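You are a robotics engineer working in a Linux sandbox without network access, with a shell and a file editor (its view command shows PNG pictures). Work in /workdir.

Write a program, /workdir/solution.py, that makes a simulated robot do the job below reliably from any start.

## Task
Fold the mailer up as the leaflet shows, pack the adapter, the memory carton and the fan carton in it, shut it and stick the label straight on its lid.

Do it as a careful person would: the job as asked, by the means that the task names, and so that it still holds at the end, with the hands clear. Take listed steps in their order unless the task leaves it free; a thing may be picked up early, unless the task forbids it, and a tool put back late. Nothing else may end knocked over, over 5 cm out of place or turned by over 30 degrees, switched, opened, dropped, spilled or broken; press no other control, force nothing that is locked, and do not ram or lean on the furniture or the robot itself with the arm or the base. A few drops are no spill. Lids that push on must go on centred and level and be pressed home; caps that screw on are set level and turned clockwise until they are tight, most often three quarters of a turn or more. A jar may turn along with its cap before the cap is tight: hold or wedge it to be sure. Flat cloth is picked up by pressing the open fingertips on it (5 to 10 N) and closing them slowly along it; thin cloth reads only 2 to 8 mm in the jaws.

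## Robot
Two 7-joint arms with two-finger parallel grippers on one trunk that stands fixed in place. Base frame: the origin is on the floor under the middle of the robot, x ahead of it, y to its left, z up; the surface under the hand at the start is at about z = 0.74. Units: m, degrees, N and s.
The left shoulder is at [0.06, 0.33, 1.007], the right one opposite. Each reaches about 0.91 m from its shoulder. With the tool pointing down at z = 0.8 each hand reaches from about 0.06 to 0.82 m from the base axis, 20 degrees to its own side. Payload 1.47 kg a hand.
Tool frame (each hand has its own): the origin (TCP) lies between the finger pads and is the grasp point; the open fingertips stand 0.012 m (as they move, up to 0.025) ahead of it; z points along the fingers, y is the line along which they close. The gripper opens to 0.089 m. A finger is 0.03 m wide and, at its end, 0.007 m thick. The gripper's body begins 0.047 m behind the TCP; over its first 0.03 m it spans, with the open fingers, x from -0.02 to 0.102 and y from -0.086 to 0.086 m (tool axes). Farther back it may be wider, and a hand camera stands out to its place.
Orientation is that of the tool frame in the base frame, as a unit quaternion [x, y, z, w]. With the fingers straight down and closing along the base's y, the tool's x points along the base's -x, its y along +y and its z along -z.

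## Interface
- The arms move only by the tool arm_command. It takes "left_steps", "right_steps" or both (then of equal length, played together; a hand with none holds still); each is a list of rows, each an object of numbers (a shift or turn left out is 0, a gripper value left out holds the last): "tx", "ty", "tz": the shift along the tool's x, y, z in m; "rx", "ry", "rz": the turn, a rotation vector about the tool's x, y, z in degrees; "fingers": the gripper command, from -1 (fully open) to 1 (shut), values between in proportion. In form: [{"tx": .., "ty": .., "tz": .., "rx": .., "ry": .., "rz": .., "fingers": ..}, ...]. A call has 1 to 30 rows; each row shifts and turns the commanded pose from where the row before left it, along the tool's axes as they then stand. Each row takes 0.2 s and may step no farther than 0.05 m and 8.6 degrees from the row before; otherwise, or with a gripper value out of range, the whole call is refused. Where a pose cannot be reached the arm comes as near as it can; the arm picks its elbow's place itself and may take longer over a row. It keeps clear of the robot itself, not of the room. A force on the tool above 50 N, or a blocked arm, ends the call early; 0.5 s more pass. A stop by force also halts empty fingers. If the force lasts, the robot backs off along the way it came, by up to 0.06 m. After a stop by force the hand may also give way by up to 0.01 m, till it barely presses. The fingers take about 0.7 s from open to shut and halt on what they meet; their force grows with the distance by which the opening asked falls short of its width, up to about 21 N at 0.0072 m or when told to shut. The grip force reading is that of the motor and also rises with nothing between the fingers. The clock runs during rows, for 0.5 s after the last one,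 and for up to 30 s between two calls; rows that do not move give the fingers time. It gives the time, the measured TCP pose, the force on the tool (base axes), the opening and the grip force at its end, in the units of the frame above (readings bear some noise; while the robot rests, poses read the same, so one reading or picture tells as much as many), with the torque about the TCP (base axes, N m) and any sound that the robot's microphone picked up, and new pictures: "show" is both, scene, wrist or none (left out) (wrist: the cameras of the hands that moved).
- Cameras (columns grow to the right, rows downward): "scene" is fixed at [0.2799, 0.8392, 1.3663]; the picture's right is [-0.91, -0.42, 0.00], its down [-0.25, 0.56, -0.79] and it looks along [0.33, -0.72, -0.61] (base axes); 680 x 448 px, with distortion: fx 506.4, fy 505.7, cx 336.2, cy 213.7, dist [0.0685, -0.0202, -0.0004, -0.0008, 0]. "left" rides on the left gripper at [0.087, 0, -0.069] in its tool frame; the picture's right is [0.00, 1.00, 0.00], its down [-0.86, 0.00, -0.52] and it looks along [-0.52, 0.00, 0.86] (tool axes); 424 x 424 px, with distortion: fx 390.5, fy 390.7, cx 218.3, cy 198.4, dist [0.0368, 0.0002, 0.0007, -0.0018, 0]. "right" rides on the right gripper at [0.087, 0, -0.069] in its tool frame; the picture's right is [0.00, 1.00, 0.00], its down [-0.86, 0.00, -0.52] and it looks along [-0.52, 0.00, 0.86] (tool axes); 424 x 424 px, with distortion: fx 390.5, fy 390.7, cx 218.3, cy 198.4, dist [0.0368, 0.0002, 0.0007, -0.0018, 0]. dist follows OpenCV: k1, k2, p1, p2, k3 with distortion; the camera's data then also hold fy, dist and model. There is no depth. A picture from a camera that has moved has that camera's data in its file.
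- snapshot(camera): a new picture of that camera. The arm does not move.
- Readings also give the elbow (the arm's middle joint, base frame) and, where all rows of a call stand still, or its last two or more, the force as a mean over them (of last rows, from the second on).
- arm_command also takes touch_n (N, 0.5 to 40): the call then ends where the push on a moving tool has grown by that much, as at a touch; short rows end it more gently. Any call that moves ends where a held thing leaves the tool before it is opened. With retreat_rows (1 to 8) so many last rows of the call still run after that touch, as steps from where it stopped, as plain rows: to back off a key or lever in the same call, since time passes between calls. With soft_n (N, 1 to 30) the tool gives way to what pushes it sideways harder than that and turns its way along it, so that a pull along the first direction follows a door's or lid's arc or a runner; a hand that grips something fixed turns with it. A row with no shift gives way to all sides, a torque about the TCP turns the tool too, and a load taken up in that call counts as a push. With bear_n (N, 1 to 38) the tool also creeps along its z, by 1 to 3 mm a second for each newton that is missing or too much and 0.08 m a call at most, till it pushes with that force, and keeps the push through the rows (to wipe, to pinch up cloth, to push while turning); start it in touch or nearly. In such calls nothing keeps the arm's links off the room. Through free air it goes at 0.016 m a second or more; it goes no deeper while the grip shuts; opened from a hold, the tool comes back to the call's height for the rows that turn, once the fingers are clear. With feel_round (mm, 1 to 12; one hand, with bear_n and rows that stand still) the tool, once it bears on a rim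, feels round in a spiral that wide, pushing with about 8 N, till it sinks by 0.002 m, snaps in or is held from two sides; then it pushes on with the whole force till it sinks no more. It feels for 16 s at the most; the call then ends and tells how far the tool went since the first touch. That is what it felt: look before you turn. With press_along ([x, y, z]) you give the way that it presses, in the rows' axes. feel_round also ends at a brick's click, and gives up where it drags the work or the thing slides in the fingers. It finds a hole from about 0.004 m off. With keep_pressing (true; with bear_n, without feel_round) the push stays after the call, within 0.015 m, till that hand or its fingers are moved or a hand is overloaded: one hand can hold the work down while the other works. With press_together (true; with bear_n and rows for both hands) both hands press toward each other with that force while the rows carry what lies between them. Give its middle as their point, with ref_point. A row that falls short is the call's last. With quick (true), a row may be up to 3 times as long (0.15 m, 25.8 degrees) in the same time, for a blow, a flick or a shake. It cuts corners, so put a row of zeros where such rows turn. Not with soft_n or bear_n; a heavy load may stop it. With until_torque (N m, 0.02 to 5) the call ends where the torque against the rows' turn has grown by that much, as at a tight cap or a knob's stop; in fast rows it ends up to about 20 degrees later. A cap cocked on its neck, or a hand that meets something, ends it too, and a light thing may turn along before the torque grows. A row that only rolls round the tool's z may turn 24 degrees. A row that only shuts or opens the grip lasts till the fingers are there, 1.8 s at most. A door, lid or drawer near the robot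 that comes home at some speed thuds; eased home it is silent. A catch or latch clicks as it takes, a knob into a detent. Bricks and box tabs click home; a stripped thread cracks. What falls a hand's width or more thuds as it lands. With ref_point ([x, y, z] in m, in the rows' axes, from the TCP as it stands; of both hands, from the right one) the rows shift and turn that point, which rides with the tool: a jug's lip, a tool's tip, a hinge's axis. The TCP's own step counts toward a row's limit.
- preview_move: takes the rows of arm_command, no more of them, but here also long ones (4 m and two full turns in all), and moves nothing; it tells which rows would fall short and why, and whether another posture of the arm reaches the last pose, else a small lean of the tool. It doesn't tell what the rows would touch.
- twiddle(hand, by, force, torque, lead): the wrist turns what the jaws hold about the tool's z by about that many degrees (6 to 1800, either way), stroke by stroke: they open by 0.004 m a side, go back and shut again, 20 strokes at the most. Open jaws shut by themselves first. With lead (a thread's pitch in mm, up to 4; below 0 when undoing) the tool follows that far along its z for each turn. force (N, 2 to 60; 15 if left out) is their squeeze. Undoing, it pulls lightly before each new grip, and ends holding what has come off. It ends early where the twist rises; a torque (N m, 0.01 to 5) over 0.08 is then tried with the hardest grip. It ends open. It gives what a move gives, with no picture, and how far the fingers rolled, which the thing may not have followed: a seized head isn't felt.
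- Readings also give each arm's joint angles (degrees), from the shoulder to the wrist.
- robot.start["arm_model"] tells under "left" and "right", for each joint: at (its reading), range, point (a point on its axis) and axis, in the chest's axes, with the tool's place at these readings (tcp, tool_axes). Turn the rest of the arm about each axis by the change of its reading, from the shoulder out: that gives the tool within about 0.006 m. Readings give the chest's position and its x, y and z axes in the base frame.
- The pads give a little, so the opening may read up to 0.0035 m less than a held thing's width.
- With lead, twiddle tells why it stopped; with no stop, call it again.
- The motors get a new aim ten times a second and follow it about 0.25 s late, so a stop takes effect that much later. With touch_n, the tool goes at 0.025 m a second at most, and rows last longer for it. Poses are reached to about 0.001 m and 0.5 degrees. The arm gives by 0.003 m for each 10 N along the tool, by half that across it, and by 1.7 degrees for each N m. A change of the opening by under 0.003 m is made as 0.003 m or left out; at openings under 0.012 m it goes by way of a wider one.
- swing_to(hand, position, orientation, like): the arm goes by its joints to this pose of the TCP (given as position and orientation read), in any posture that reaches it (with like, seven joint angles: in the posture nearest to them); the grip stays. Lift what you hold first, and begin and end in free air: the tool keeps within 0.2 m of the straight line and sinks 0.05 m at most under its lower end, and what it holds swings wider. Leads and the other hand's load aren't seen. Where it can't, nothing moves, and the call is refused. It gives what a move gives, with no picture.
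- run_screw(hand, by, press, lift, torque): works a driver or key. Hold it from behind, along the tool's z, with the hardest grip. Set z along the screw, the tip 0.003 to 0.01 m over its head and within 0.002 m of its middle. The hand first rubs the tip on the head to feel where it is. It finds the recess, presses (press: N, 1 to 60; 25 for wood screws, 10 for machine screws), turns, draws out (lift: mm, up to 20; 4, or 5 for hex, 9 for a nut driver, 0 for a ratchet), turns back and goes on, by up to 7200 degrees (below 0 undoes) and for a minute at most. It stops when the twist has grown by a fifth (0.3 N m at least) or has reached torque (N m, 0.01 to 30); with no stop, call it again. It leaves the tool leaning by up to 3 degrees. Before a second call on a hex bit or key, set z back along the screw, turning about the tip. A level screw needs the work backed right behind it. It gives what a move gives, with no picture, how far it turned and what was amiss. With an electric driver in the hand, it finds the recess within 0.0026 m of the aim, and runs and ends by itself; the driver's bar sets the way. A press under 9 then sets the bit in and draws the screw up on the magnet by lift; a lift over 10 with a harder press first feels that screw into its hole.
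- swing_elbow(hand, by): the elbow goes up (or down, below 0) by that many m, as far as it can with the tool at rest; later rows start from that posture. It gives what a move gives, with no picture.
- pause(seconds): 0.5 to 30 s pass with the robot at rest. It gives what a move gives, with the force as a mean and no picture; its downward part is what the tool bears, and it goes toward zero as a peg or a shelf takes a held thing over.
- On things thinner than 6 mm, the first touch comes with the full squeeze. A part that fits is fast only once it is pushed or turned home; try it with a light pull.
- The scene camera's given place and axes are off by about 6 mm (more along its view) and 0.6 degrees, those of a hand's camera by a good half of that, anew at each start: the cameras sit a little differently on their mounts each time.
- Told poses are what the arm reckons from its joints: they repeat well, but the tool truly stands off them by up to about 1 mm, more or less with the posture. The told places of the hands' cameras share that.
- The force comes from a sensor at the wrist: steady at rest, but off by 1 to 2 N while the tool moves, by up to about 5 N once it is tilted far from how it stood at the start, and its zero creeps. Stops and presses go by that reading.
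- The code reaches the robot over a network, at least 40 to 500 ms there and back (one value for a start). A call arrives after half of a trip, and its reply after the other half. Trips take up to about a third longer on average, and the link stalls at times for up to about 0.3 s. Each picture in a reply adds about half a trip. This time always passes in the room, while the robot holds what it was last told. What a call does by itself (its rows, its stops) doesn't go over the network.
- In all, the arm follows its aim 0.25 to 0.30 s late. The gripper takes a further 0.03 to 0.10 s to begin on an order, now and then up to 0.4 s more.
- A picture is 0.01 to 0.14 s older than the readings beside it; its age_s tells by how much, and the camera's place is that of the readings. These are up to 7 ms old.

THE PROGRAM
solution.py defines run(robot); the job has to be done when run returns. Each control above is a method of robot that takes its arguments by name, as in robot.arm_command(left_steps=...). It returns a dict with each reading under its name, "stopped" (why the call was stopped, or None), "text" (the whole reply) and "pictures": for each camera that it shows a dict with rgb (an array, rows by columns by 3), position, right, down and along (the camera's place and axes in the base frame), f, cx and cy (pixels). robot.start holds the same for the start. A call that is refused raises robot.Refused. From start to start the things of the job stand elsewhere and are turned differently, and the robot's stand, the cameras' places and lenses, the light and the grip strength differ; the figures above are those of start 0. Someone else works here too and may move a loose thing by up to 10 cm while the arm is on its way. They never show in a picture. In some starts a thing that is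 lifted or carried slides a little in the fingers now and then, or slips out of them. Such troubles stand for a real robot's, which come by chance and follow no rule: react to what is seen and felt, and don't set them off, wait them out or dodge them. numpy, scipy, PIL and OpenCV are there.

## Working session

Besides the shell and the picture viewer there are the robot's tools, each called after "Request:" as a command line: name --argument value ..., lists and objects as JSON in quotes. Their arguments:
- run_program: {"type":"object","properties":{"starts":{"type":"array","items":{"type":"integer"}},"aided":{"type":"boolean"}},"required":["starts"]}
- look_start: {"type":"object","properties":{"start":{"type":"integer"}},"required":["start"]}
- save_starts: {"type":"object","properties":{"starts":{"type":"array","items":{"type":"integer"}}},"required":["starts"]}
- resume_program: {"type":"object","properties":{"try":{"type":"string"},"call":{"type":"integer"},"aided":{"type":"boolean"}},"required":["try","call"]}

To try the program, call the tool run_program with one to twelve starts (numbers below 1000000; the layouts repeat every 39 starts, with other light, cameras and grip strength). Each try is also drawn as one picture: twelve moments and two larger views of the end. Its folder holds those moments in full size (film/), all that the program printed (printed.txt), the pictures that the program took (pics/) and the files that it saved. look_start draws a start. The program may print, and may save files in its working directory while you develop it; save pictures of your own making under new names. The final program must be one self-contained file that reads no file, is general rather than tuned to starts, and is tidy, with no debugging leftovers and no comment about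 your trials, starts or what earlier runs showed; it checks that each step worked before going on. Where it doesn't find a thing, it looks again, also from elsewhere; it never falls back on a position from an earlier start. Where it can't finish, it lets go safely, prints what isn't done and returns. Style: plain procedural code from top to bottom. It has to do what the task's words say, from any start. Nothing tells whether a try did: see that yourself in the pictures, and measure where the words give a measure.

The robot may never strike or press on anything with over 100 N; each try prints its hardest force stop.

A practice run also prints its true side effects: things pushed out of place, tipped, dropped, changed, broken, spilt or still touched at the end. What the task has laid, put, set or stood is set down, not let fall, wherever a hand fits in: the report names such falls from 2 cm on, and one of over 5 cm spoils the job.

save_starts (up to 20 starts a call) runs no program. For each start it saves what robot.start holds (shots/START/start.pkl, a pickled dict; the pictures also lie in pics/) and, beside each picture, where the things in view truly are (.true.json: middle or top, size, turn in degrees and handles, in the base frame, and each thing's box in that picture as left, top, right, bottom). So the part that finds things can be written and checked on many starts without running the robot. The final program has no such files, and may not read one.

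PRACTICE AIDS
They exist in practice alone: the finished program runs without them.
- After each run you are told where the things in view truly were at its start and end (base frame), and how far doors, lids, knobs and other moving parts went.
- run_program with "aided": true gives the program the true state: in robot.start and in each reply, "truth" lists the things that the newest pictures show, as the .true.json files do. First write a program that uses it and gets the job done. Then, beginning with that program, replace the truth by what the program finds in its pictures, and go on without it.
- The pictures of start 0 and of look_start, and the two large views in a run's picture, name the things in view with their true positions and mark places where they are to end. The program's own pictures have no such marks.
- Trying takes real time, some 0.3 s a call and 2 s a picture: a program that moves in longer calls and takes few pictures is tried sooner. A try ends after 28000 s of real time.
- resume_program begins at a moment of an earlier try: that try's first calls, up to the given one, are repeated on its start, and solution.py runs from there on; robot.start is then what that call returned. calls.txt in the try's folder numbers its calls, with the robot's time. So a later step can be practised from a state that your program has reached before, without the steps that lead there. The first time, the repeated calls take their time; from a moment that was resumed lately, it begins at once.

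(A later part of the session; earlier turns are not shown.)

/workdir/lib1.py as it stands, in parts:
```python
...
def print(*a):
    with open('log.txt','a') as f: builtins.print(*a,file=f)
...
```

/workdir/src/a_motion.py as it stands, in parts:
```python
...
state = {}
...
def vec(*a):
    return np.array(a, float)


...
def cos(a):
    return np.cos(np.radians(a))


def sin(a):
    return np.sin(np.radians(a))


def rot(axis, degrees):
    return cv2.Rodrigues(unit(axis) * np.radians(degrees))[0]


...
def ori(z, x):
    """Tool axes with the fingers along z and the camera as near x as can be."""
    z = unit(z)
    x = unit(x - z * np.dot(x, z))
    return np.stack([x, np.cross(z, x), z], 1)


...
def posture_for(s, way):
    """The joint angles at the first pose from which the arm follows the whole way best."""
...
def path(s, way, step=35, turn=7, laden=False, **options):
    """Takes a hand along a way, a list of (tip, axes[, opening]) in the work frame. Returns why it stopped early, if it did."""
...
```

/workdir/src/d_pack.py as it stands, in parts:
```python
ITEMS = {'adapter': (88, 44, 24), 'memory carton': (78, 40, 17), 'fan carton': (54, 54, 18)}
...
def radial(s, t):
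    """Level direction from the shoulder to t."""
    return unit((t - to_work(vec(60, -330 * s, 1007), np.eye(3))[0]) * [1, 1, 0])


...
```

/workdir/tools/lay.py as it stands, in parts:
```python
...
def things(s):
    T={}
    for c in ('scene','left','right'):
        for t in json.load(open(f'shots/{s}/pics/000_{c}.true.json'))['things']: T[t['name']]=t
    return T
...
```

```bash
cd /workdir && cat src/c_fold.py src/d_pack.py src/e_lid.py src/f_label.py
```

```text
FRONT, BACK = vec(0, -59, 1.5), vec(0, 59, 1.5)


def fore(angle):
    """Direction of a panel that is hinged at its back and raised by this angle."""
    return vec(0, -cos(angle), sin(angle))


def aft(angle):
    """Direction of a panel that is hinged at its front and raised by this angle."""
    return vec(0, cos(angle), sin(angle))


def crease_walls(s):
    """Lifts the base by the overhanging front wall to crease the back wall, then folds the front wall."""
    side = vec(45 * s, 0, 0)

    def tool(angle):
        return ori(-fore(angle) - 0.3 * s * X, -s * X)

    def under(angle):
        edge = side + BACK + 180.5 * fore(angle)
        return edge - fore(55) * (12 + angle / 3 + shortening(50)) + 25 * fore(145), tool(55)

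    def pinched(base, wall):
        return side + BACK + 118 * fore(base) + 30 * fore(wall), tool(wall)

    start = under(-0.5)[0]
    lead_in = [(start + [0, -20, 120], tool(55)), (start + [0, -20, 0], tool(55)), (start, tool(55))]
    lift = [under(a) for a in span(0, 46, 3)]
    over = [pinched(a, a) for a in span(55, 95, 5)]
    down = [pinched(a, max(a, 70)) for a in span(95, 0, 5)]
    fold = [pinched(0, a) for a in np.r_[span(70, 130, 5), span(130, 69, 7)]]
    pin(-s, vec(-20 * s, 90, 8), ori(vec(0.5 * s, -0.27, -1), Y), 0, 25)
    enter(s, lead_in + lift + over + down + fold, 50)
    path(s, lead_in[1:] + lift, step=20)
    go(s, *pinched(55, 55))
    grip(s, 0)
    path(s, over)
    truth(tag='over')
    withdraw(-s)
    park(-s)
    path(s, down + fold)
    grip(s, 40)
    withdraw(s)
    park(s)


def overbend_back(s, top):
    """Sweeps the lid forward from behind, then presses the back wall well over, so that it stays upright."""
    def at(angle, r):
        R = ori(rot(X, -np.interp(angle, [105, 150], [0, 22])) @ -Z, Y)
        corner = BACK + 236 * aft(angle) - 28 * Z if angle < 90 else BACK + r * aft(angle) + 1.5 * aft(angle - 90)
        return vec(30 * s, 0, 0) + corner + 16 * R[:, 0], R

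    def behind(y, z):
        return vec(30 * s, y, z), ori(-Z, Y)

    sweep = [behind(280, 260)] + [at(a, 208) for a in span(28, 138, 3)]
    back = [at(a, 208) for a in span(138, 62, 5)] + [behind(220, 170), behind(220, 54)]
    press = [at(a, 54) for a in span(100, 160, 5)]
    pin(-s, vec(-185 * s, 0, 3), ori(vec(s * sin(22), 0, -cos(22)), -s * X), 80, 25)
    enter(s, sweep + back + press, 0)
    path(s, sweep)
    pause(1)
    path(s, back)
    truth(ALL,'rest',False)
    path(s, press, step=15)
    for deep in (top - 10, top - 4, top):
        path(s, [at(135, 54), at(150, 54), at(deep, 54)], step=6)
        pause(2)
        truth(ALL,'top',False)
    path(s, press[::-2] + [behind(150, 54), behind(150, 280)])
    park(s)
    withdraw(-s)
    park(-s)


def leaning(s, out, near, camera):
    """Tool axes with the wrist tipped out to its own side and toward the robot by these angles."""
    return ori(rot(X, near) @ vec(-s * sin(out), 0, -cos(out)), camera)


def standoff(n, R):
    """How far from the middle of a panel with normal n the shut fingertips stand when they touch it."""
    a, b, c = n @ R
    return 1.5 + 16 * abs(a) + max(6.5 * abs(b), 12.5 * abs(b) + 10 * c)


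def hold_front(s, rest, low=33):
    """Pinches the front wall and stands it upright."""
    def at(angle):
        return vec(43 * s, 0, 0) + FRONT + low * fore(angle), ori(-fore(angle) - 0.55 * s * X, s * X)

    t, R = at(rest)
    way = [(t - 70 * R[:, 2], R), (t, R)]
    enter(s, way + [at(90)], 36)
    path(s, way)
    grip(s, 0)
    path(s, [at(a) for a in span(rest, 90, 4)])


def let_go(s):
    grip(s, 30)
    withdraw(s)
    park(s)


def fold_ear(s, end, top=160):
    """Turns an ear in and presses it nearly flat to its wall; end is 1 at the back and -1 at the front."""
    def at(angle):
        out = np.interp(angle, [60, 160], [35, 15]) if end > 0 else 20
        near = np.interp(angle, [5, 45, 70], [0, 20, 30]) if end > 0 else 0
        R = leaning(s, out, near, s * X)
        along, n = vec(s * cos(angle), -end * sin(angle), 0), vec(s * sin(angle), end * cos(angle), 0)
        return vec(90 * s, 60 * end, 21) + np.interp(angle, [0, 60], [46, 36]) * along + standoff(n, R) * n, R

    t, R = at(0)
    t = t + (55 if end > 0 else 14) * end * Y
    lead_in = [(t - 200 * R[:, 2], R), (t, R)]
    sweep = [at(a) for a in np.r_[0, span(0, top, 6)]]
    if end > 0:
        enter(s, lead_in + sweep, 0)
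    path(s, lead_in)
    path(s, sweep)
    pause(3)
    path(s, [at(a) for a in span(top, 70, 10)])
    go(s, aim(s)[0] + [20 * s, -20 * (end > 0), 110])


def nudge_back(s):
    """Pushes the back wall upright again by its lid."""
    R = leaning(s, 20, 0, s * X)
    path(s, [(vec(s * x, y, z), R) for x, y, z in ((180, 0, 130), (180, 135, 130), (120, 135, 125), (120, 90, 125))])
    go(s, vec(120 * s, 76, 125), step=3)
    go(s, vec(120 * s, 100, 125), step=8)
    go(s, vec(180 * s, 100, 200))


def carry(s, origin, yaw):
    """Slides the mailer, which this hand holds, to a new place."""
    t, R = aim(s)
    go(s, t + 2 * Z)
    state['frame'] = (origin, rot(Z, yaw))
    path(s, [(t + 2 * Z, R), (t, R)], step=12, turn=3)


def roll_side(s, pivot):
    """Raises a side wall, rolls the inner wall over the ears and squeezes it home. The other hand holds the mailer."""
    def flat(x, z):
        return vec(s * x, 0, z)

    def turned(angle):
        return flat(cos(angle), sin(angle))

    hinge, row_y, tipped = flat(93.2, 1.5), -20 * Y, 12.5

    def raising(angle):
        R, n = leaning(s, np.interp(angle, [50, 90], [48, 35]), 22, Y), turned(max(angle, 40) - 90)
        return row_y + hinge + 137 * turned(angle) - 24 * turned(max(angle, 40)) + standoff(n, R) * n, R

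    def rolling(angle):
        R, n = leaning(s, np.interp(angle, [0, 60], [35, 0]), 22, Y), turned(angle)
        point = row_y + flat(93.2, 64.6) + 6.8 * turned(90 + angle / 2) + np.interp(angle, [85, 155], [41, 55]) * turned(90 + angle)
        if angle <= 50:
            return point + standoff(n, R) * n, R, 0
        leading = point + (1.5 + 16 * abs(n @ R[:, 0]) + 3.25 * abs(n[0])) * n
        opening = (91.5 + np.interp(angle, [90, 130], [14, 0]) - s * leading[0]) * min(1, (angle - 50) / 30)
        leading[2] = max(leading[2], 19)
        return leading + flat(opening / 2 + 3.25, 0) + shortening(opening) * R[:, 2], R, opening

    far = flat(-pivot, 0)
    held = aim(-s)
    tip_up = rot(Y, -s * tipped)
    start, R = raising(25)
    lead_in = [(start + flat(35, 130), R), (start + flat(35, 6), R), (start + flat(15, 0), R), (start, R)]
    up = [raising(a) for a in span(25, 90, 4)]
    over = [rolling(a) for a in span(0, 180, 5)]
    enter(s, lead_in + up + over, 0)
    go(-s, far + tip_up @ (held[0] - far), tip_up @ held[1], turn=3)
    path(s, lead_in[1:], step=20)
    go(-s, *held, turn=3)
    path(s, up)
    path(s, over, step=5)
    for _ in range(5):
        if grip(s, 0) < 11:
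            break
        grip(s, 22)
    else:
        raise Trouble('the tabs do not go into their slots')
    grip(s, 30)
    go(s, row_y + flat(88, 88))
    grip(s, 0)
    go(s, row_y + flat(88, 62), touch_n=10)
    log(state['reply'].get('heard'), tip(s))
    park(s)


ITEMS = {'adapter': (88, 44, 24), 'memory carton': (78, 40, 17), 'fan carton': (54, 54, 18)}
FLOOR, BITE = 3, 9


def radial(s, t):
    """Level direction from the shoulder to t."""
    return unit((t - to_work(vec(60, -330 * s, 1007), np.eye(3))[0]) * [1, 1, 0])


def spin(s, t, camera):
    """How far a camera direction is turned from the arm's own; the wrist cannot pass 180 degrees."""
    r = radial(s, t)
    return np.degrees(np.arctan2(np.cross(r, camera)[2], r @ camera))


def upright(s, t, turn):
    return t, ori(-Z, rot(Z, turn) @ radial(s, t))


def pack(name, centre, along, set_at, push_to, drop=0):
    """Carries an item into the box and slides it to the left. centre is the middle of its top, along its long axis."""
    s = -1
    _, wide, high = ITEMS[name]
    level = ori(-Z, -Y)
    inside = vec(set_at, 0, FLOOR + high + drop) - (BITE + shortening(wide)) * Z
    last = spin(s, inside, -Y)
    t = centre - (BITE + shortening(wide)) * Z
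    first = min((spin(s, t, sign * along) for sign in (1, -1)), key=lambda a: abs(a - last) + 360 * (abs(a) > 160))
    aside, front = vec(min(t[0], -250), t[1], 100), vec(-250, -30, 100)
    way = [upright(s, t + 90 * Z, first), upright(s, t, first), upright(s, t * [1, 1, 0] + 100 * Z, first),
           upright(s, aside, (2 * first + last) / 3), upright(s, (aside + front) / 2, (first + 2 * last) / 3), upright(s, front, last),
           (vec(set_at, -15, 100), level), (inside * [1, 1, 0] + 85 * Z, level), (inside, level)]
    enter(s, way, wide + 18)
    path(s, way[1:2], step=20)
    grip(s, wide - 4)
    log('grip', width(s), state['reply']['left_grasp_force'])
    path(s, way[2:7], step=30)
    log('grip', width(s), state['reply']['left_grasp_force'], force(s))
    path(s, way[7:], step=15)
    grip(s, wide + 6)
    go(s, inside * [1, 1, 0] + 45 * Z, step=15)
    if push_to is not None:
        beside = set_at + wide / 2 + 22
        grip(s, 0)
        path(s, [(vec(beside, 0, 45), level), (vec(beside, 0, 9), level)], step=15)
        go(s, vec(push_to + wide / 2 + 12.5, 0, 9), step=5)
        go(s, vec(push_to + wide / 2 + 20, 0, 12), step=5)
    path(s, [(aim(s)[0] * [1, 1, 0] + 80 * Z, level), (vec(0, -25, 130), level)])
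    truth(('left',), tag='in')
    path(s, [upright(s, vec(-230, -40, 250), last)], step=45)


LID = vec(0, 59, 64.3)


def ahead(angle):
    """Direction of a panel that has tipped forward from upright by this angle."""
    return fore(90 - angle)


def bend_flap(s, top=130):
    """Pinches the end of the tuck flap and rolls it well over."""
    def way_for(sign):
        return [(LID + 114.7 * Z + 42 * ahead(a) + 64 * s * X, ori(-s * X, sign * ahead(a))) for a in np.r_[0, span(0, top, 6)]]

    way = min((way_for(sign) for sign in (1, -1)), key=lambda w: posture_for(s, w)[0])
    t, R = way[0]
    enter(s, [(t + 70 * s * X, R)] + way, 50)
    go(s, t)
    grip(s, 0)
    log('w', width(s))
    path(s, way)
    pause(3)
    truth(ALL, 'flap')
    path(s, way[:12:-1])
    grip(s, 24)
    go(s, aim(s)[0] + 100 * s * X)
    park(s)


def bend_wing(s, top=166):
    """Pushes a wing round with one finger and squeezes it toward the lid, which the other finger backs."""
    R = leaning(s, 70, 0, Z)

    def at(angle):
        along, n = vec(s * cos(angle), -sin(angle), 0), vec(s * sin(angle), cos(angle), 0)
        pad = vec(82 * s, 59, 126) + 36 * along + (1.5 + 16 * abs(n @ R[:, 0])) * n + np.interp(angle, [0, 45, 90], [12.5, 7, 0]) * Y
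        opening = max(0, np.interp(angle, [60, 100], [66, 60.5]) - pad[1])
        return pad + opening / 2 * Y + shortening(opening) * R[:, 2], R, opening

    t = at(0)[0] + 25 * Y
    way = [(t + [70 * s, 0, 50], R), (t, R)] + [at(a) for a in np.r_[0, span(0, top, 5)]]
    enter(s, way, 0)
    path(s, way)
    pause(3)
    log('w', width(s), way[-1][2], state['reply'][HAND[s] + '_grasp_force'])
    truth(ALL, 'wing')
    path(s, [at(a) for a in span(top, 75, 10)])
    go(s, aim(s)[0] + [70 * s, 0, 30])
    park(s)


def shut_lid(s):
    """Straddles the lid's front fold, pinches the flap in behind the front wall and presses the lid home."""
    reach = 26

    def at(lid, tilt, opening):
        R = ori(ahead(180 + tilt), s * X)
        rear = 20 * s * X + LID + (114.7 - reach) * ahead(lid) + 1.5 * ahead(lid - 90)
        return rear + opening / 2 * ahead(90 + tilt) + shortening(opening) * R[:, 2], R, opening

    def pinching(lid, flap):
        return at(lid, lid + flap / 2 - 90, 2 * reach * cos(flap / 2) + 3 * sin(flap / 2) - 1)

    t, R, _ = at(0, 0, 88)
    lead_in = [(t + [0, 12, 90], R), (t + [0, 12, 10], R)]
    tipping = [at(a, 0, 88) for a in span(0, 50, 4)] + [at(50, 0, 68)]
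    tucking = [pinching(50, a) for a in span(80, 118, 4)] + [pinching(a, np.interp(a, [66, 76], [118, 108])) for a in span(50, 76, 3)]
    pressing = [at(77, 33, 44), at(80, 15, 50)] + [at(a, 0, 56) for a in span(80, 89, 3)]
    pin(-s, vec(-94 * s, -39, 67), leaning(-s, 22, 0, -s * X), 14, 18)
    enter(s, lead_in + tipping + tucking + pressing, 88)
    path(s, lead_in + tipping + tucking[:10])
    withdraw(-s, 90)
    park(-s)
    truth(ALL, 'tipped', False)
    path(s, tucking[10:])
    truth(ALL, 'tucked', False)
    path(s, pressing, touch_n=20)
    truth(ALL, 'pressed', False)
    go(s, aim(s)[0] - 10 * Z, touch_n=12)
    pause(2)
    truth(ALL, 'home', False)
    go(s, aim(s)[0] + 50 * Z, step=10)
    truth(ALL, 'free', False)
    park(s)


LABEL_AT = vec(20, 0, 66)


def corner_pinch(corner, slant, camera):
    """The pose, from the middle of the flat label, of fingers that pinch one of its front corners."""
    return vec(corner * (38 - slant / 10), -31 - 14 * abs(sin(slant)), 0), ori(rot(Z, corner * slant) @ Y, camera * X)


def hinged(pose, point, axis, angle):
    Q = rot(axis, angle)
    return point + Q @ (pose[0] - point), Q @ pose[1]


def shifted(pose, by):
    return pose[0] + by, pose[1]


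def peel_way(pinch):
    """Poses, in the label's frame, that lead to the pinch, and poses that peel the label off from its side."""
    def at(angle):
        return shifted(hinged(pinch, -15 * Y, X, -angle), 75 * Z)

    side = np.sign(pinch[0][0])
    lead_in = [shifted(at(20), by) for by in ([0, -30, 110], [0, -30, 3], [0, 0, -2])]
    peeled = hinged(at(3), vec(17 * side, 0, 75), Y, -12 * side)
    return lead_in, [at(20), at(12), at(3), peeled, shifted(peeled, 10 * Z)], [shifted(at(25), 120 * Z)]


def lay_way(pinch):
    """Poses that set the label's far edge on the lid and lower the rest."""
    R = rot(X, -25) @ pinch[1]
    way = [(LABEL_AT + hinged(pinch, 45 * Y, X, -a)[0], R) for a in span(60, 9, 4)]
    return [shifted(way[0], 60 * Z)] + way
```

```bash
cd /workdir && cat mk lg && cat r_survey.py && cat r1.py && cat tools/lay.py tools/dry.py tools/feas.py && ls tools runs | tail -60
```

```text
#!/bin/bash
# usage: ./mk run_file
cd /workdir; cat src/a_motion.py src/dbg.py $(ls src/[b-y]_*.py) $1 > solution.py; python3 -c "import ast;ast.parse(open('solution.py').read())"
#!/bin/bash
d=$(ls -d /workdir/runs/* | tail -${2:-1} | head -1); cat $d/log.txt | tr -s ' ' | sed 's/\. / /g;s/\.\]/]/g;s/\[ /[/g' | cut -c1-260 | tail -${1:-60}
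import pickle
def run(robot):
    T=init(robot);box=state['frame'];state['frame']=BENCH;D=[]
    def shot(s,tag):
        pause(0.5)
        r=state['robot'].snapshot(camera=HAND[s]);D.append((tag,s,r['pictures'][HAND[s]],r['truth']));T.update({t['name']:t for t in r['truth']})
    def view(s,tag,eye,target,top):
        try: reach(s,*gaze(eye,target,top));shot(s,tag)
        except Exception as e: log('FAIL',s,tag,str(e)[:200])
    def aside(s): return vec(520,-470*s,520),vec(620,-410*s,0),X
    try:
        for s in HAND: view(s,'outer',*aside(s))
        for s in HAND:
            view(s,'inner',vec(500,-130*s,520),vec(560,-110*s,0),X)
            c=box[0]-BENCH[0]
            for turn,h in ((-75,380),(75,380)):
                eye=c-60*radial(s,c)+h*Z
                view(s,'cal',eye,c-10*X,rot(Z,turn)@radial(s,c))
            if s<0:
                c=true_item(T,'memory carton')[0]
                view(s,'tray',c-70*radial(s,c)+330*Z,c,radial(s,c))
                for n in ITEMS:
                    c=true_item(T,n)[0]
                    view(s,n,c-50*radial(s,c)+260*Z,c,radial(s,c))
            else:
                c=true_item(T,'label')[0]
                view(s,'label',c-20*radial(s,c)+250*Z,c,radial(s,c))
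            reach(s,*gaze(*aside(s)))
        pickle.dump((D,T),open('d.pkl','wb'))
        m=T['label'];state['frame']=(vec(1000*m['centre'][0],1000*m['centre'][1],740),rot(Z,m['yaw']))
        o=sorted(((round(float(posture_for(s,sum(peel_way(corner_pinch(c,p,k)),[]))[0]),1),s,c,p,k) for s in HAND for c in (1,-1) for k in (1,-1) for p in (-30,0,30)))
        log(o[:4])
        _,s,c,p,k=o[0];a,b,c=peel_way(corner_pinch(c,p,k))
        cost,q=posture_for(s,a+b+c)
        if q is None: return
        def see(tag):
            T=truth((HAND[s],),tag,False);log(tag,force(s),'w%.1f'%width(s),[(to_work(1000*np.array(T[k]['centre']),np.eye(3))[0].round().tolist(),T[k]['yaw']-m['yaw'],T[k]['tilt']) for k in ('label','label feeder') if k in T])
        swing(s,a[0][0]+60*Z,a[0][1],q)
        path(s,[(*p,24) for p in a],step=20);grip(s,0)
        path(s,b,step=3,turn=4);see('peeled')
        if np.linalg.norm(force(s))<6: path(s,c);see('up')
    except Exception as e: log('TROUBLE',repr(e))
def run(robot):
    init(robot,44);state['frame']=(vec(658,-451,740),rot(Z,-110));DBG['lid']=1;DBG['v']=0
    def see(tag,save=False):
        T=truth(('right',),tag,save);log(tag,tip(1).round(),force(1),(np.array(state['reply']['right_torque'])@state['frame'][1]*100).round(),'w%.1f'%width(1),[(to_work(1000*np.array(T[k]['centre']),np.eye(3))[0].round().tolist(),T[k]['tilt'],T[k]['foot_top_z']) for k in ('label','label feeder') if k in T])
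    try:
        def at(a,b,L=0):
            t,R=vec(-38,-15,75)+17*fore(a),ori(aft(-a),-X);h=vec(-17,0,75);Q=rot(Y,b)
            return h+Q@(t-h)+L*Z,Q@R
        path(1,[at(10,0),at(3,0)]);see('flat',True)
        for b in (5,10,15,20,30,40):
            path(1,[at(3,b)],step=3);see('b%d'%b)
            path(1,[at(3,b,4)],step=3);see('  up',b in (10,20,40))
        for L in (8,12,16): path(1,[at(3,40,L)],step=3);see('  up')
    except Trouble as e: log('TROUBLE',e)
import json,numpy as np,cv2
def R(a): a=np.radians(a);return np.array([[np.cos(a),-np.sin(a)],[np.sin(a),np.cos(a)]])
def things(s):
    T={}
    for c in ('scene','left','right'):
        for t in json.load(open(f'shots/{s}/pics/000_{c}.true.json'))['things']: T[t['name']]=t
    return T
if __name__=='__main__':
    tiles=[]
    for s in range(39):
        T=things(s);im=np.full((200,290,3),255,np.uint8)
        def px(P): P=np.array(P);return np.stack([145-P[:,1]*200,200-P[:,0]*200],1).astype(np.int32)
        def box(t,col,sz=None,off=(0,0)):
            w,h=sz or t['size'][:2];P=(np.array([[-w,-h],[w,-h],[w,h],[-w,h]])/2+off)@R(t['yaw']).T+t['centre'][:2];cv2.fillPoly(im,[px(P)],col)
        m=T.get('mailer')
        if m:
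            for sz,off in (((.456,.12),(0,0)),((.292,.24),(0,0)),((.164,.41),(0,.09)),((.272,.08),(0,.185))): box(m,(110,160,210),sz,off)
        for n,c in (('grey work tray',(170,170,170)),('label feeder',(60,60,60)),('label',(200,220,220)),('adapter',(0,0,0)),('memory carton',(255,0,0)),('fan carton',(0,0,255))):
            if n in T: box(T[n],c)
        for y in (.33,-.33): cv2.circle(im,tuple(px([[.06,y]])[0].tolist()),4,(0,0,0),-1)
        cv2.line(im,(0,100),(290,100),(200,255,200));cv2.line(im,(145,0),(145,200),(200,255,200))
        cv2.putText(im,str(s),(3,15),0,.5,(0,0,255));cv2.rectangle(im,(0,0),(289,199),(0,0,0));tiles.append(im)
    tiles+=[tiles[0]*0]*3
    cv2.imwrite('v/b.png',np.vstack([np.hstack(tiles[i:i+6]) for i in range(0,42,6)]))
import sys,pickle,time
src=''.join(open('src/'+f).read() for f in ('a_motion.py','c_fold.py','d_pack.py','e_lid.py','f_label.py'))
exec(src)
class Got(Exception): pass
WAYS={}
def log(*a):pass
def truth(*a,**k):pass
def trace(*a):pass
cur=[];ALL=0
def enter(s,way,opening): cur.append((s,[(hover(s),way[0][1])]+way));state['aim'][s]=to_base(*way[0][:2])
def path(s,way,**k): state['aim'][s]=to_base(*way[-1][:2]);return 'x' if 'touch_n' in k else None
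def grip(s,o): return 5
def pause(x):pass
def withdraw(*a):pass
def measured(s): return state['aim'][s]
def width(s): return 3
class R_:
    def arm_command(me,**k): return state['reply']
import collections
state.update(robot=R_(),reply=collections.defaultdict(int),frame=(vec(0,0,0),np.eye(3)),aim={s:(vec(0,0,0),np.eye(3)) for s in HAND})
def grab(name,f,*a):
    cur.clear();f(*a)
    for i,c in enumerate(cur): WAYS[name+('P' if c[0]<0 else '')]=c
grab('crease',crease_walls,1);grab('over',overbend_back,1,176);grab('hold',hold_front,1,68);grab('ear',fold_ear,1,1);grab('roll',roll_side,1,160)
grab('wing',bend_wing,1);grab('shut',shut_lid,1)
for sign in (1,-1): WAYS['flap%d'%sign]=(1,[(LID + 114.7 * Z + 42 * ahead(a) + x * X, ori(-X, sign * ahead(a))) for x,a in [(134,0)]+[(64,a) for a in range(0,131,10)]])
for c in (1,-1): WAYS['lay%d'%c]=(1,lay_way(c,c))
def thin(w):
    out=[w[0]]
    for p in w[1:-1]:
        if steps_needed(out[-1],p,25,5)>1: out.append(p)
    return out+[w[-1]]
if __name__=='__main__':
    res={}
    for n,(s,w) in WAYS.items():
        w=thin(w);t=time.time()
        for x in (420,460,500,540,580):
            for y in range(-240,241,60):
                for yaw in (-120,-105,-90,-75,-60):
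                    state['frame']=(vec(x,y,740),rot(Z,yaw));res[n,x,y,yaw]=posture_for(s,w)[0]
        print(n,time.time()-t,flush=True);pickle.dump(res,open('tools/feas.pkl','wb'))
import pickle,numpy as np,sys
res=pickle.load(open('tools/feas.pkl','rb'))
ch=lambda c:'#' if c==np.inf else '+' if c>=15 else '%x'%int(max(c,0))
names=list(dict.fromkeys(k[0] for k in res))
print('x rows 420..580; groups yaw -120..-60; cols y -240..240 (right arm is the working arm)')
for i in range(0,len(names),2):
    print('%-55s%s'%tuple(names[i:i+2]))
    for x in (420,460,500,540,580):
        print('   |   '.join(' '.join(''.join(ch(res[n,x,y,yaw]) for y in range(-240,241,60)) for yaw in (-120,-105,-90,-75,-60)) for n in names[i:i+2]))
049_start6
050_start6
051_start6
052_start6
053_start6
054_start6
055_start6
056_start6
057_start6
058_start6
059_start6
060_start6
061_start6
062_start6
063_start6
064_start6
065_start42
065_start55
065_start56
065_start67
066_start42
067_start42
068_start6
069_start42
070_start39
070_start40
070_start41
070_start43
070_start44
070_start45
070_start46
070_start47
070_start48
070_start49
070_start50
070_start51

tools:
arms.py
cal.pkl
dry.py
feas.pkl
feas.py
geo.py
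grip.py
ik.pkl
lay.py
mont.py
pv.py
rect.py
s2.py
sheet.py
summ.py
t1.py
t2.py
t3.py
t4.py
topv.py
vis.py
zero.py
```

View /workdir/start0/pics/000_scene.png

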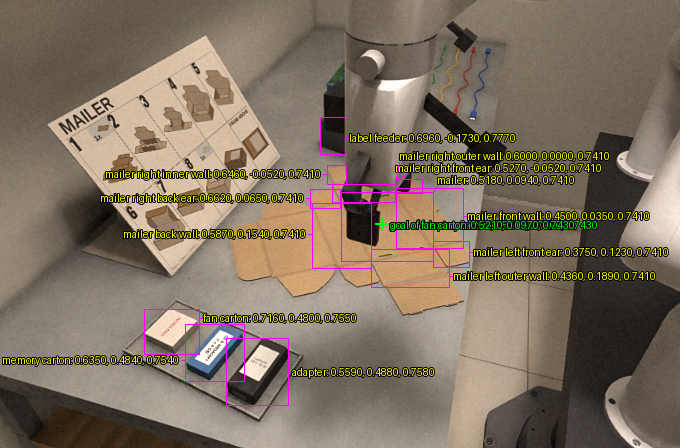

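```bash
cd /workdir && python3 tools/lay.py && python3 tools/feas.py && python3 - <<'E'
import sys;sys.path.insert(0,'tools')
from lay import *
T=things(6)
for n,t in T.items():
    if 'mailer ' not in n: print(n,{k:v for k,v in t.items() if k not in('name','box')})
E
```

```text
x rows 420..580; groups yaw -120..-60; cols y -240..240 (right arm is the working arm)
creaseP                                                crease
##4221111 #32211111 221111101 211100000 111111100   |   ##6432112 ##9753222 ac8857333 8cd#65655 ab#97#5##
###522212 #a3221111 322111111 221111101 211100000   |   #87422112 8#7553222 ba8457433 ###75565# ##a###6##
#####34## ###322222 #32221111 322111111 211111101   |   #65322122 854633223 ##666743# ba7956### ###9#####
######### ####83225 ##3322222 532221111 222111111   |   455322223 676643334 7656#54c# #98#4#### #########
######### ######### ####43222 #63222222 322211111   |   773322233 56664334# 776675### ######### #########
overP                                                  over
111100001 100000000 100000000 111111000 #65444321   |   1111112## 11114#### 125###### 26####### 1########
211111111 111000000 100000000 100000000 843332210   |   111116### 45####### ######### ######### #########
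222111111 111110111 110000000 110000000 533211100   |   #78###### ######### ######### ######### #########
#2222222# 211111111 111000001 111000000 322110000   |   ######### ######### ######### ######### #########
####6#### 222111112 111111111 111000000 211000000   |   ######### ######### ######### ######### #########
hold                                                   ear
a76543333 ab6753554 35a432677 011111232 000000011   |   5##9ab777 12769a987 112345564 111123565 #422224##
777644333 9a5436654 122214666 000000112 000000011   |   777896767 23489#956 112356465 312223444 #########
555455344 223236685 011123543 000001112 000000111   |   477798776 234665666 222356666 #93223336 #########
333455444 112445### 000013232 000001112 100011112   |   4577#8767 234656566 322356565 ######### #########
32566545# 012366679 000011234 000001122 211111122   |   555565667 235655468 #43344445 ######### #########
roll                                                   wing
68####967 344477#76 322222622 222422222 222242322   |   012566953 100012321 111000001 211111111 #43222234
479###855 222237677 143223322 212332221 222343222   |   001465533 100001111 111111111 322111122 ###8557##
2247#9565 32223566# 342222222 225222222 332232222   |   001244323 110000011 211111111 #42222223 #########
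222467766 222343357 521222222 224332222 #33332222   |   000122112 111000111 221111112 ###433335 #########
224567755 122222233 432222122 322222222 ##5333333   |   100011111 111111111 732222222 ######### #########
shutP                                                  shut
100000000 000000000 000000000 111011110 ##4222332   |   4325##### 5432##### 54344##44 34657##3# 23666#65#
110000000 100000000 000000000 000000000 #33211111   |   322###### 4434##### 6565##43# 56677#42# 13666565#
111000001 100000000 100000000 100000000 432110000   |   32####### 754###54# 676###36# 6667664## 1366656##
#2111111# 110000000 100000000 100000000 321100000   |   4######## 67###44## 66##632## 6666654## 134645###
####6#### 211100001 110000000 100000000 211000000   |   ######7## ####33### 656642### 456565### 113455###
flap1                                                  flap-1
c79ab7+#9 d77899998 ed8777777 #####8888 #########   |   001121123 000000000 110000011 211111111 322222222
78989d#98 d77788887 ###777777 #####9a## #########   |   000000012 000000001 111101111 221111112 b33222333
7788##998 #77778888 ###888888 ######### #########   |   000000012 100000011 111111111 322222222 ##954459#
778899988 #87777777 ###98888# ######### #########   |   000000011 111000111 211111112 933222223 #########
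777888755 #88877777 ######### ######### #########   |   100000011 111111111 222111222 ##5333336 #########
lay1                                                   lay-1
310001123 #41000012 ##2100001 ##4100001 223931000   |   00001123# 200001123 420000112 #31000011 ###200001
200001123 320000112 521000011 2#3100001 112761001   |   00001123# 100001123 210000112 #31000011 239210001
100001123 100000112 410000011 144100001 001352111   |   00011124# 000001123 100000112 930000011 127510011
000001123 000000112 410000011 135100011 000243211   |   00011225# 000011223 000001112 731000111 013521111
000011225 000001112 510000111 134210011 000244221   |   0001123## 000011225 000001122 551000112 002432111
mailer {'centre': [0.421, 0.153, 0.741], 'size': [0.186, 0.118, 0.003], 'yaw': -80.0, 'tilt': 0, 'foot_top_z': [0.74, 0.743]}
adapter {'centre': [0.408, 0.443, 0.758], 'size': [0.088, 0.044, 0.024], 'yaw': 98.0, 'tilt': 0, 'foot_top_z': [0.746, 0.77]}
memory carton {'centre': [0.483, 0.454, 0.754], 'size': [0.078, 0.04, 0.017], 'yaw': 98.0, 'tilt': 0, 'foot_top_z': [0.746, 0.763]}
fan carton {'centre': [0.564, 0.465, 0.755], 'size': [0.054, 0.054, 0.018], 'yaw': 98.0, 'tilt': 0, 'foot_top_z': [0.746, 0.764]}
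label {'centre': [0.695, -0.173, 0.815], 'size': [0.102, 0.092, 0.0], 'yaw': -103.0, 'tilt': 0, 'foot_top_z': [0.814, 0.816]}
grey work tray {'centre': [0.489, 0.454, 0.744], 'size': [0.112, 0.24, 0.009], 'yaw': 98.0, 'tilt': 0, 'foot_top_z': [0.74, 0.749]}
```

View /workdir/v/b.png

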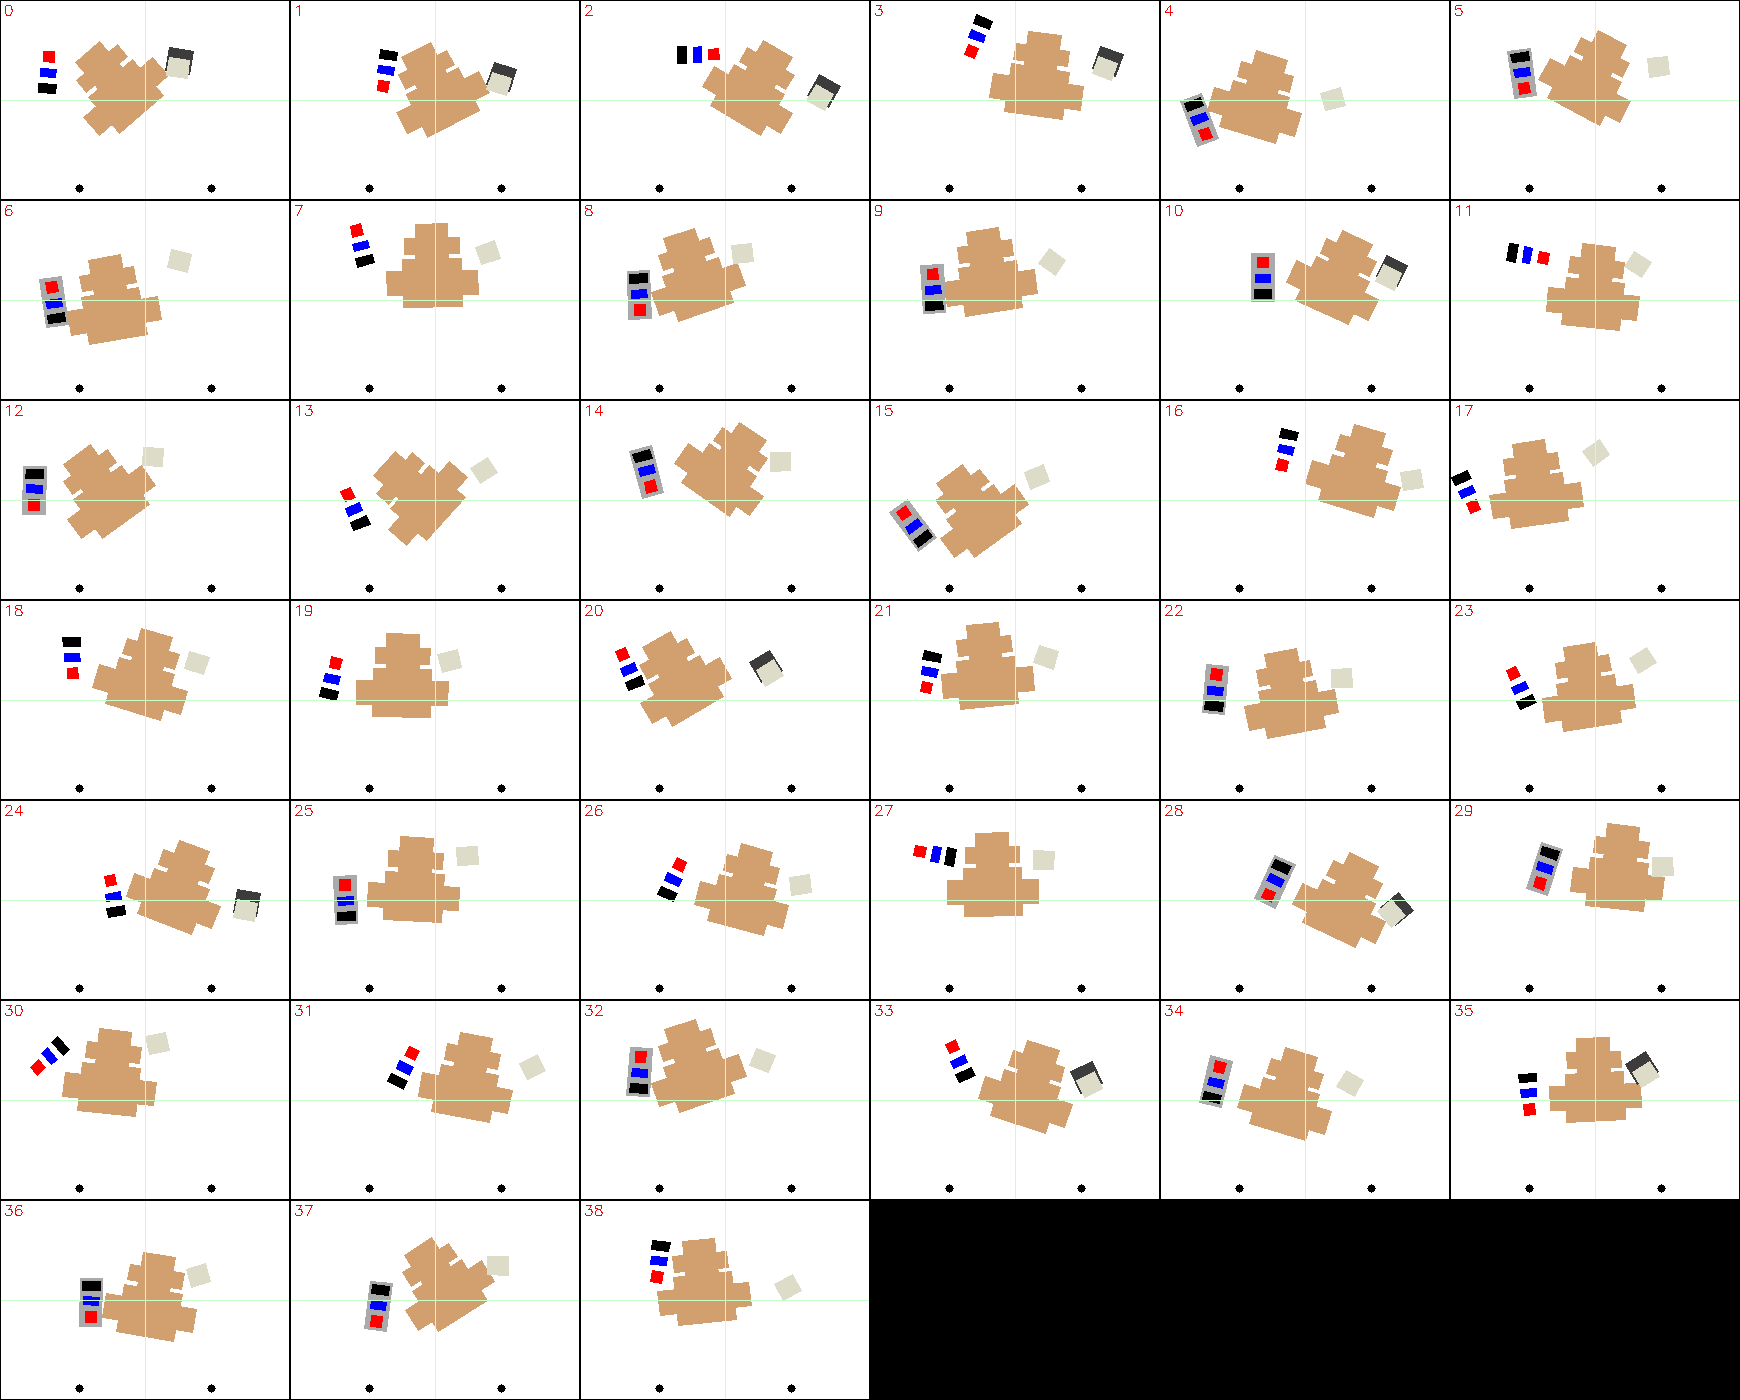

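```bash
cd /workdir && cp -r src src_bak2 && cat > tools/far.py <<'E'
import sys;sys.path.insert(0,'tools')
from lay import things
exec(open('src/a_motion.py').read()+open('src/d_pack.py').read())
state['frame']=(vec(0,0,0),np.eye(3))
off={n:[] for n in list(ITEMS)+['label']}
for s in range(39):
    T=things(s);m=1000*np.array(T['mailer']['centre']);o=[]
    for n in off:
        if n not in T: continue
        c=1000*np.array(T[n]['centre']);off[n].append(c-m)
        if n=='label': continue
        r=radial(-1,c);a=rot(Z,T[n]['yaw'])@X;d=np.linalg.norm((c-[60,330,0])[:2])
        for tilt in (0,3,6,10,15,20,25,30,35,40,-5,-10):
            z=r*sin(tilt)-Z*cos(tilt)
            cost=min(posture_for(-1,[(c+60*Z,ori(z,k*a)),(c-10*Z,ori(z,k*a))])[0] for k in (1,-1))
            if cost<99: break
        if tilt or cost>5 or d<380: o.append('%s d%.0f ang%.0f tilt%d cost%.0f'%(n[0],d,np.degrees(np.arccos(abs(r@a))),tilt,cost))
    if o: print(s,o)
for n in off: print(n,np.min(off[n],0),np.max(off[n],0))
E
python3 tools/far.py; cat runs/040*/log.txt | tr -s ' ' | cut -c1-170 | head -5; grep -l "rest" runs/0[23]*/log.txt | tail -1 | xargs cat | tr -s ' ' | cut -c1-170 | head -24
```

```text
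2 ['f d722 ang23 tilt3 cost4']
3 ['a d846 ang81 tilt30 cost9', 'm d771 ang80 tilt15 cost4']
4 ['f d319 ang79 tilt0 cost1']
6 ['a d366 ang80 tilt0 cost0']
7 ['f d790 ang79 tilt15 cost10']
13 ['a d326 ang75 tilt0 cost0']
15 ['a d280 ang81 tilt0 cost1', 'm d356 ang83 tilt0 cost0']
16 ['a d806 ang84 tilt20 cost6', 'm d731 ang83 tilt3 cost6']
18 ['a d731 ang88 tilt3 cost7']
25 ['a d376 ang75 tilt0 cost0']
30 ['a d716 ang36 tilt0 cost6']
36 ['f d359 ang81 tilt0 cost0']
37 ['f d335 ang89 tilt0 cost0']
adapter [-101.  211.   17.] [348. 402.  17.]
memory carton [-47. 228.  13.] [277. 390.  13.]
fan carton [-128.  170.   14.] [274. 401.  14.]
label [ -46. -419.   74.] [ 274. -207.   74.]
 # 1 one L=0 LBE=90 LFE=90 LIW=88 LOW=90 LWT=91 RBE=-34 [2. 1. 1.] -90.0 0 t221
enter -1 cost 0.2 [ -3.2 -14.3 -10.4 119.3 25.7 82.6 71.8]
 # 1 held BW=89 FW=90 L=0 LBE=90 LFE=90 LIW=88 LOW=90 LWT=91 [-1. 0. 2.] -90.0 0 t229
enter 1 cost 7.3 [-27.5 -18.7 28.1 124. 44.9 78. 77.2]
r [142. 133. 29.] e [6.2 3.7 8. ] F [ 9.7 -8.9 16.3] w0.0 
 # 0 walls [0. 0. 1.] -80.0 0 t48
enter 1 cost 0.7 [ 30.3 -14. -6.8 119.3 21. 70.5 97.3]
r [181. 2. -2.] e [-1. 1.5 -3. ] F [ 2.2 -6.1 26.5] w85.2 
enter -1 cost 1.6 [ -0.3 -38.5 -5.5 134.2 -3.5 84.2 5.7]
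 # 0 rest BW=67 FW=64 L=1 [0. 0. 2.] -80.0 0 t81
l [-29. 33. 28.] e [ 0.5 9.4 13.1] F [-3.5 4.9 24. ] w0.0 
l [-29. 33. 27.] e [ 1.2 11.5 16.7] F [-2.2 5.9 30.3] w0.0 
 # 0 top BW=150 FW=64 L=1 LBE=-32 RBE=-32 [0. 0. 1.] -80.0 0 t92
l [-29. 31. 22.] e [ 0.8 10.9 17.7] F [-4.1 3.4 34.3] w0.0 
 # 0 top BW=156 FW=64 L=1 LBE=-54 RBE=-54 [0. 0. 1.] -80.0 0 t98
l [-29. 30. 19.] e [ 1.1 9.7 17.8] F [-4.4 0.8 36.4] w0.0 
 # 0 top BW=160 FW=58 L=-0 LBE=-70 RBE=-70 [0. 0. 1.] -80.0 0 t104
 STOP stopped in row 2 (right hand): the held thing left the tool; the commanded pose is now the measured one
 # 1 back L=0 LBE=-34 RBE=-34 [-0. -1. 2.] -80.0 0 t116
== back after call 67 t116
enter 1 cost 4.0 [ 36.8 -31.1 -10.4 141.8 24.4 42.9 86.6]
 # 1 held BW=91 FW=90 L=0 RBE=-34 [1. 1. 2.] -90.0 0 t127
== held after call 77 t127
enter -1 cost 2.4 [ 38.6 -20.8 -49. 120.4 19.4 79.4 77.6]
 # 1 ear BW=81 FW=90 LBE=87 RBE=-34 [1. 1. 2.] -90.0 0 t148
 # 1 nudge BW=92 FW=90 L=4 LBE=87 LLW=5 RBE=-34 [0. 0. 2.] -90.0 0 t172
 # 2 ear BW=92 FW=90 L=1 LFE=89 RBE=-34 [0. 1. 2.] -90.0 0 t176
== ears after call 105 t179
enter -1 cost 1.9 [-15.7 -19.6 -10.8 133.5 48.6 79.4 -34.3]
```

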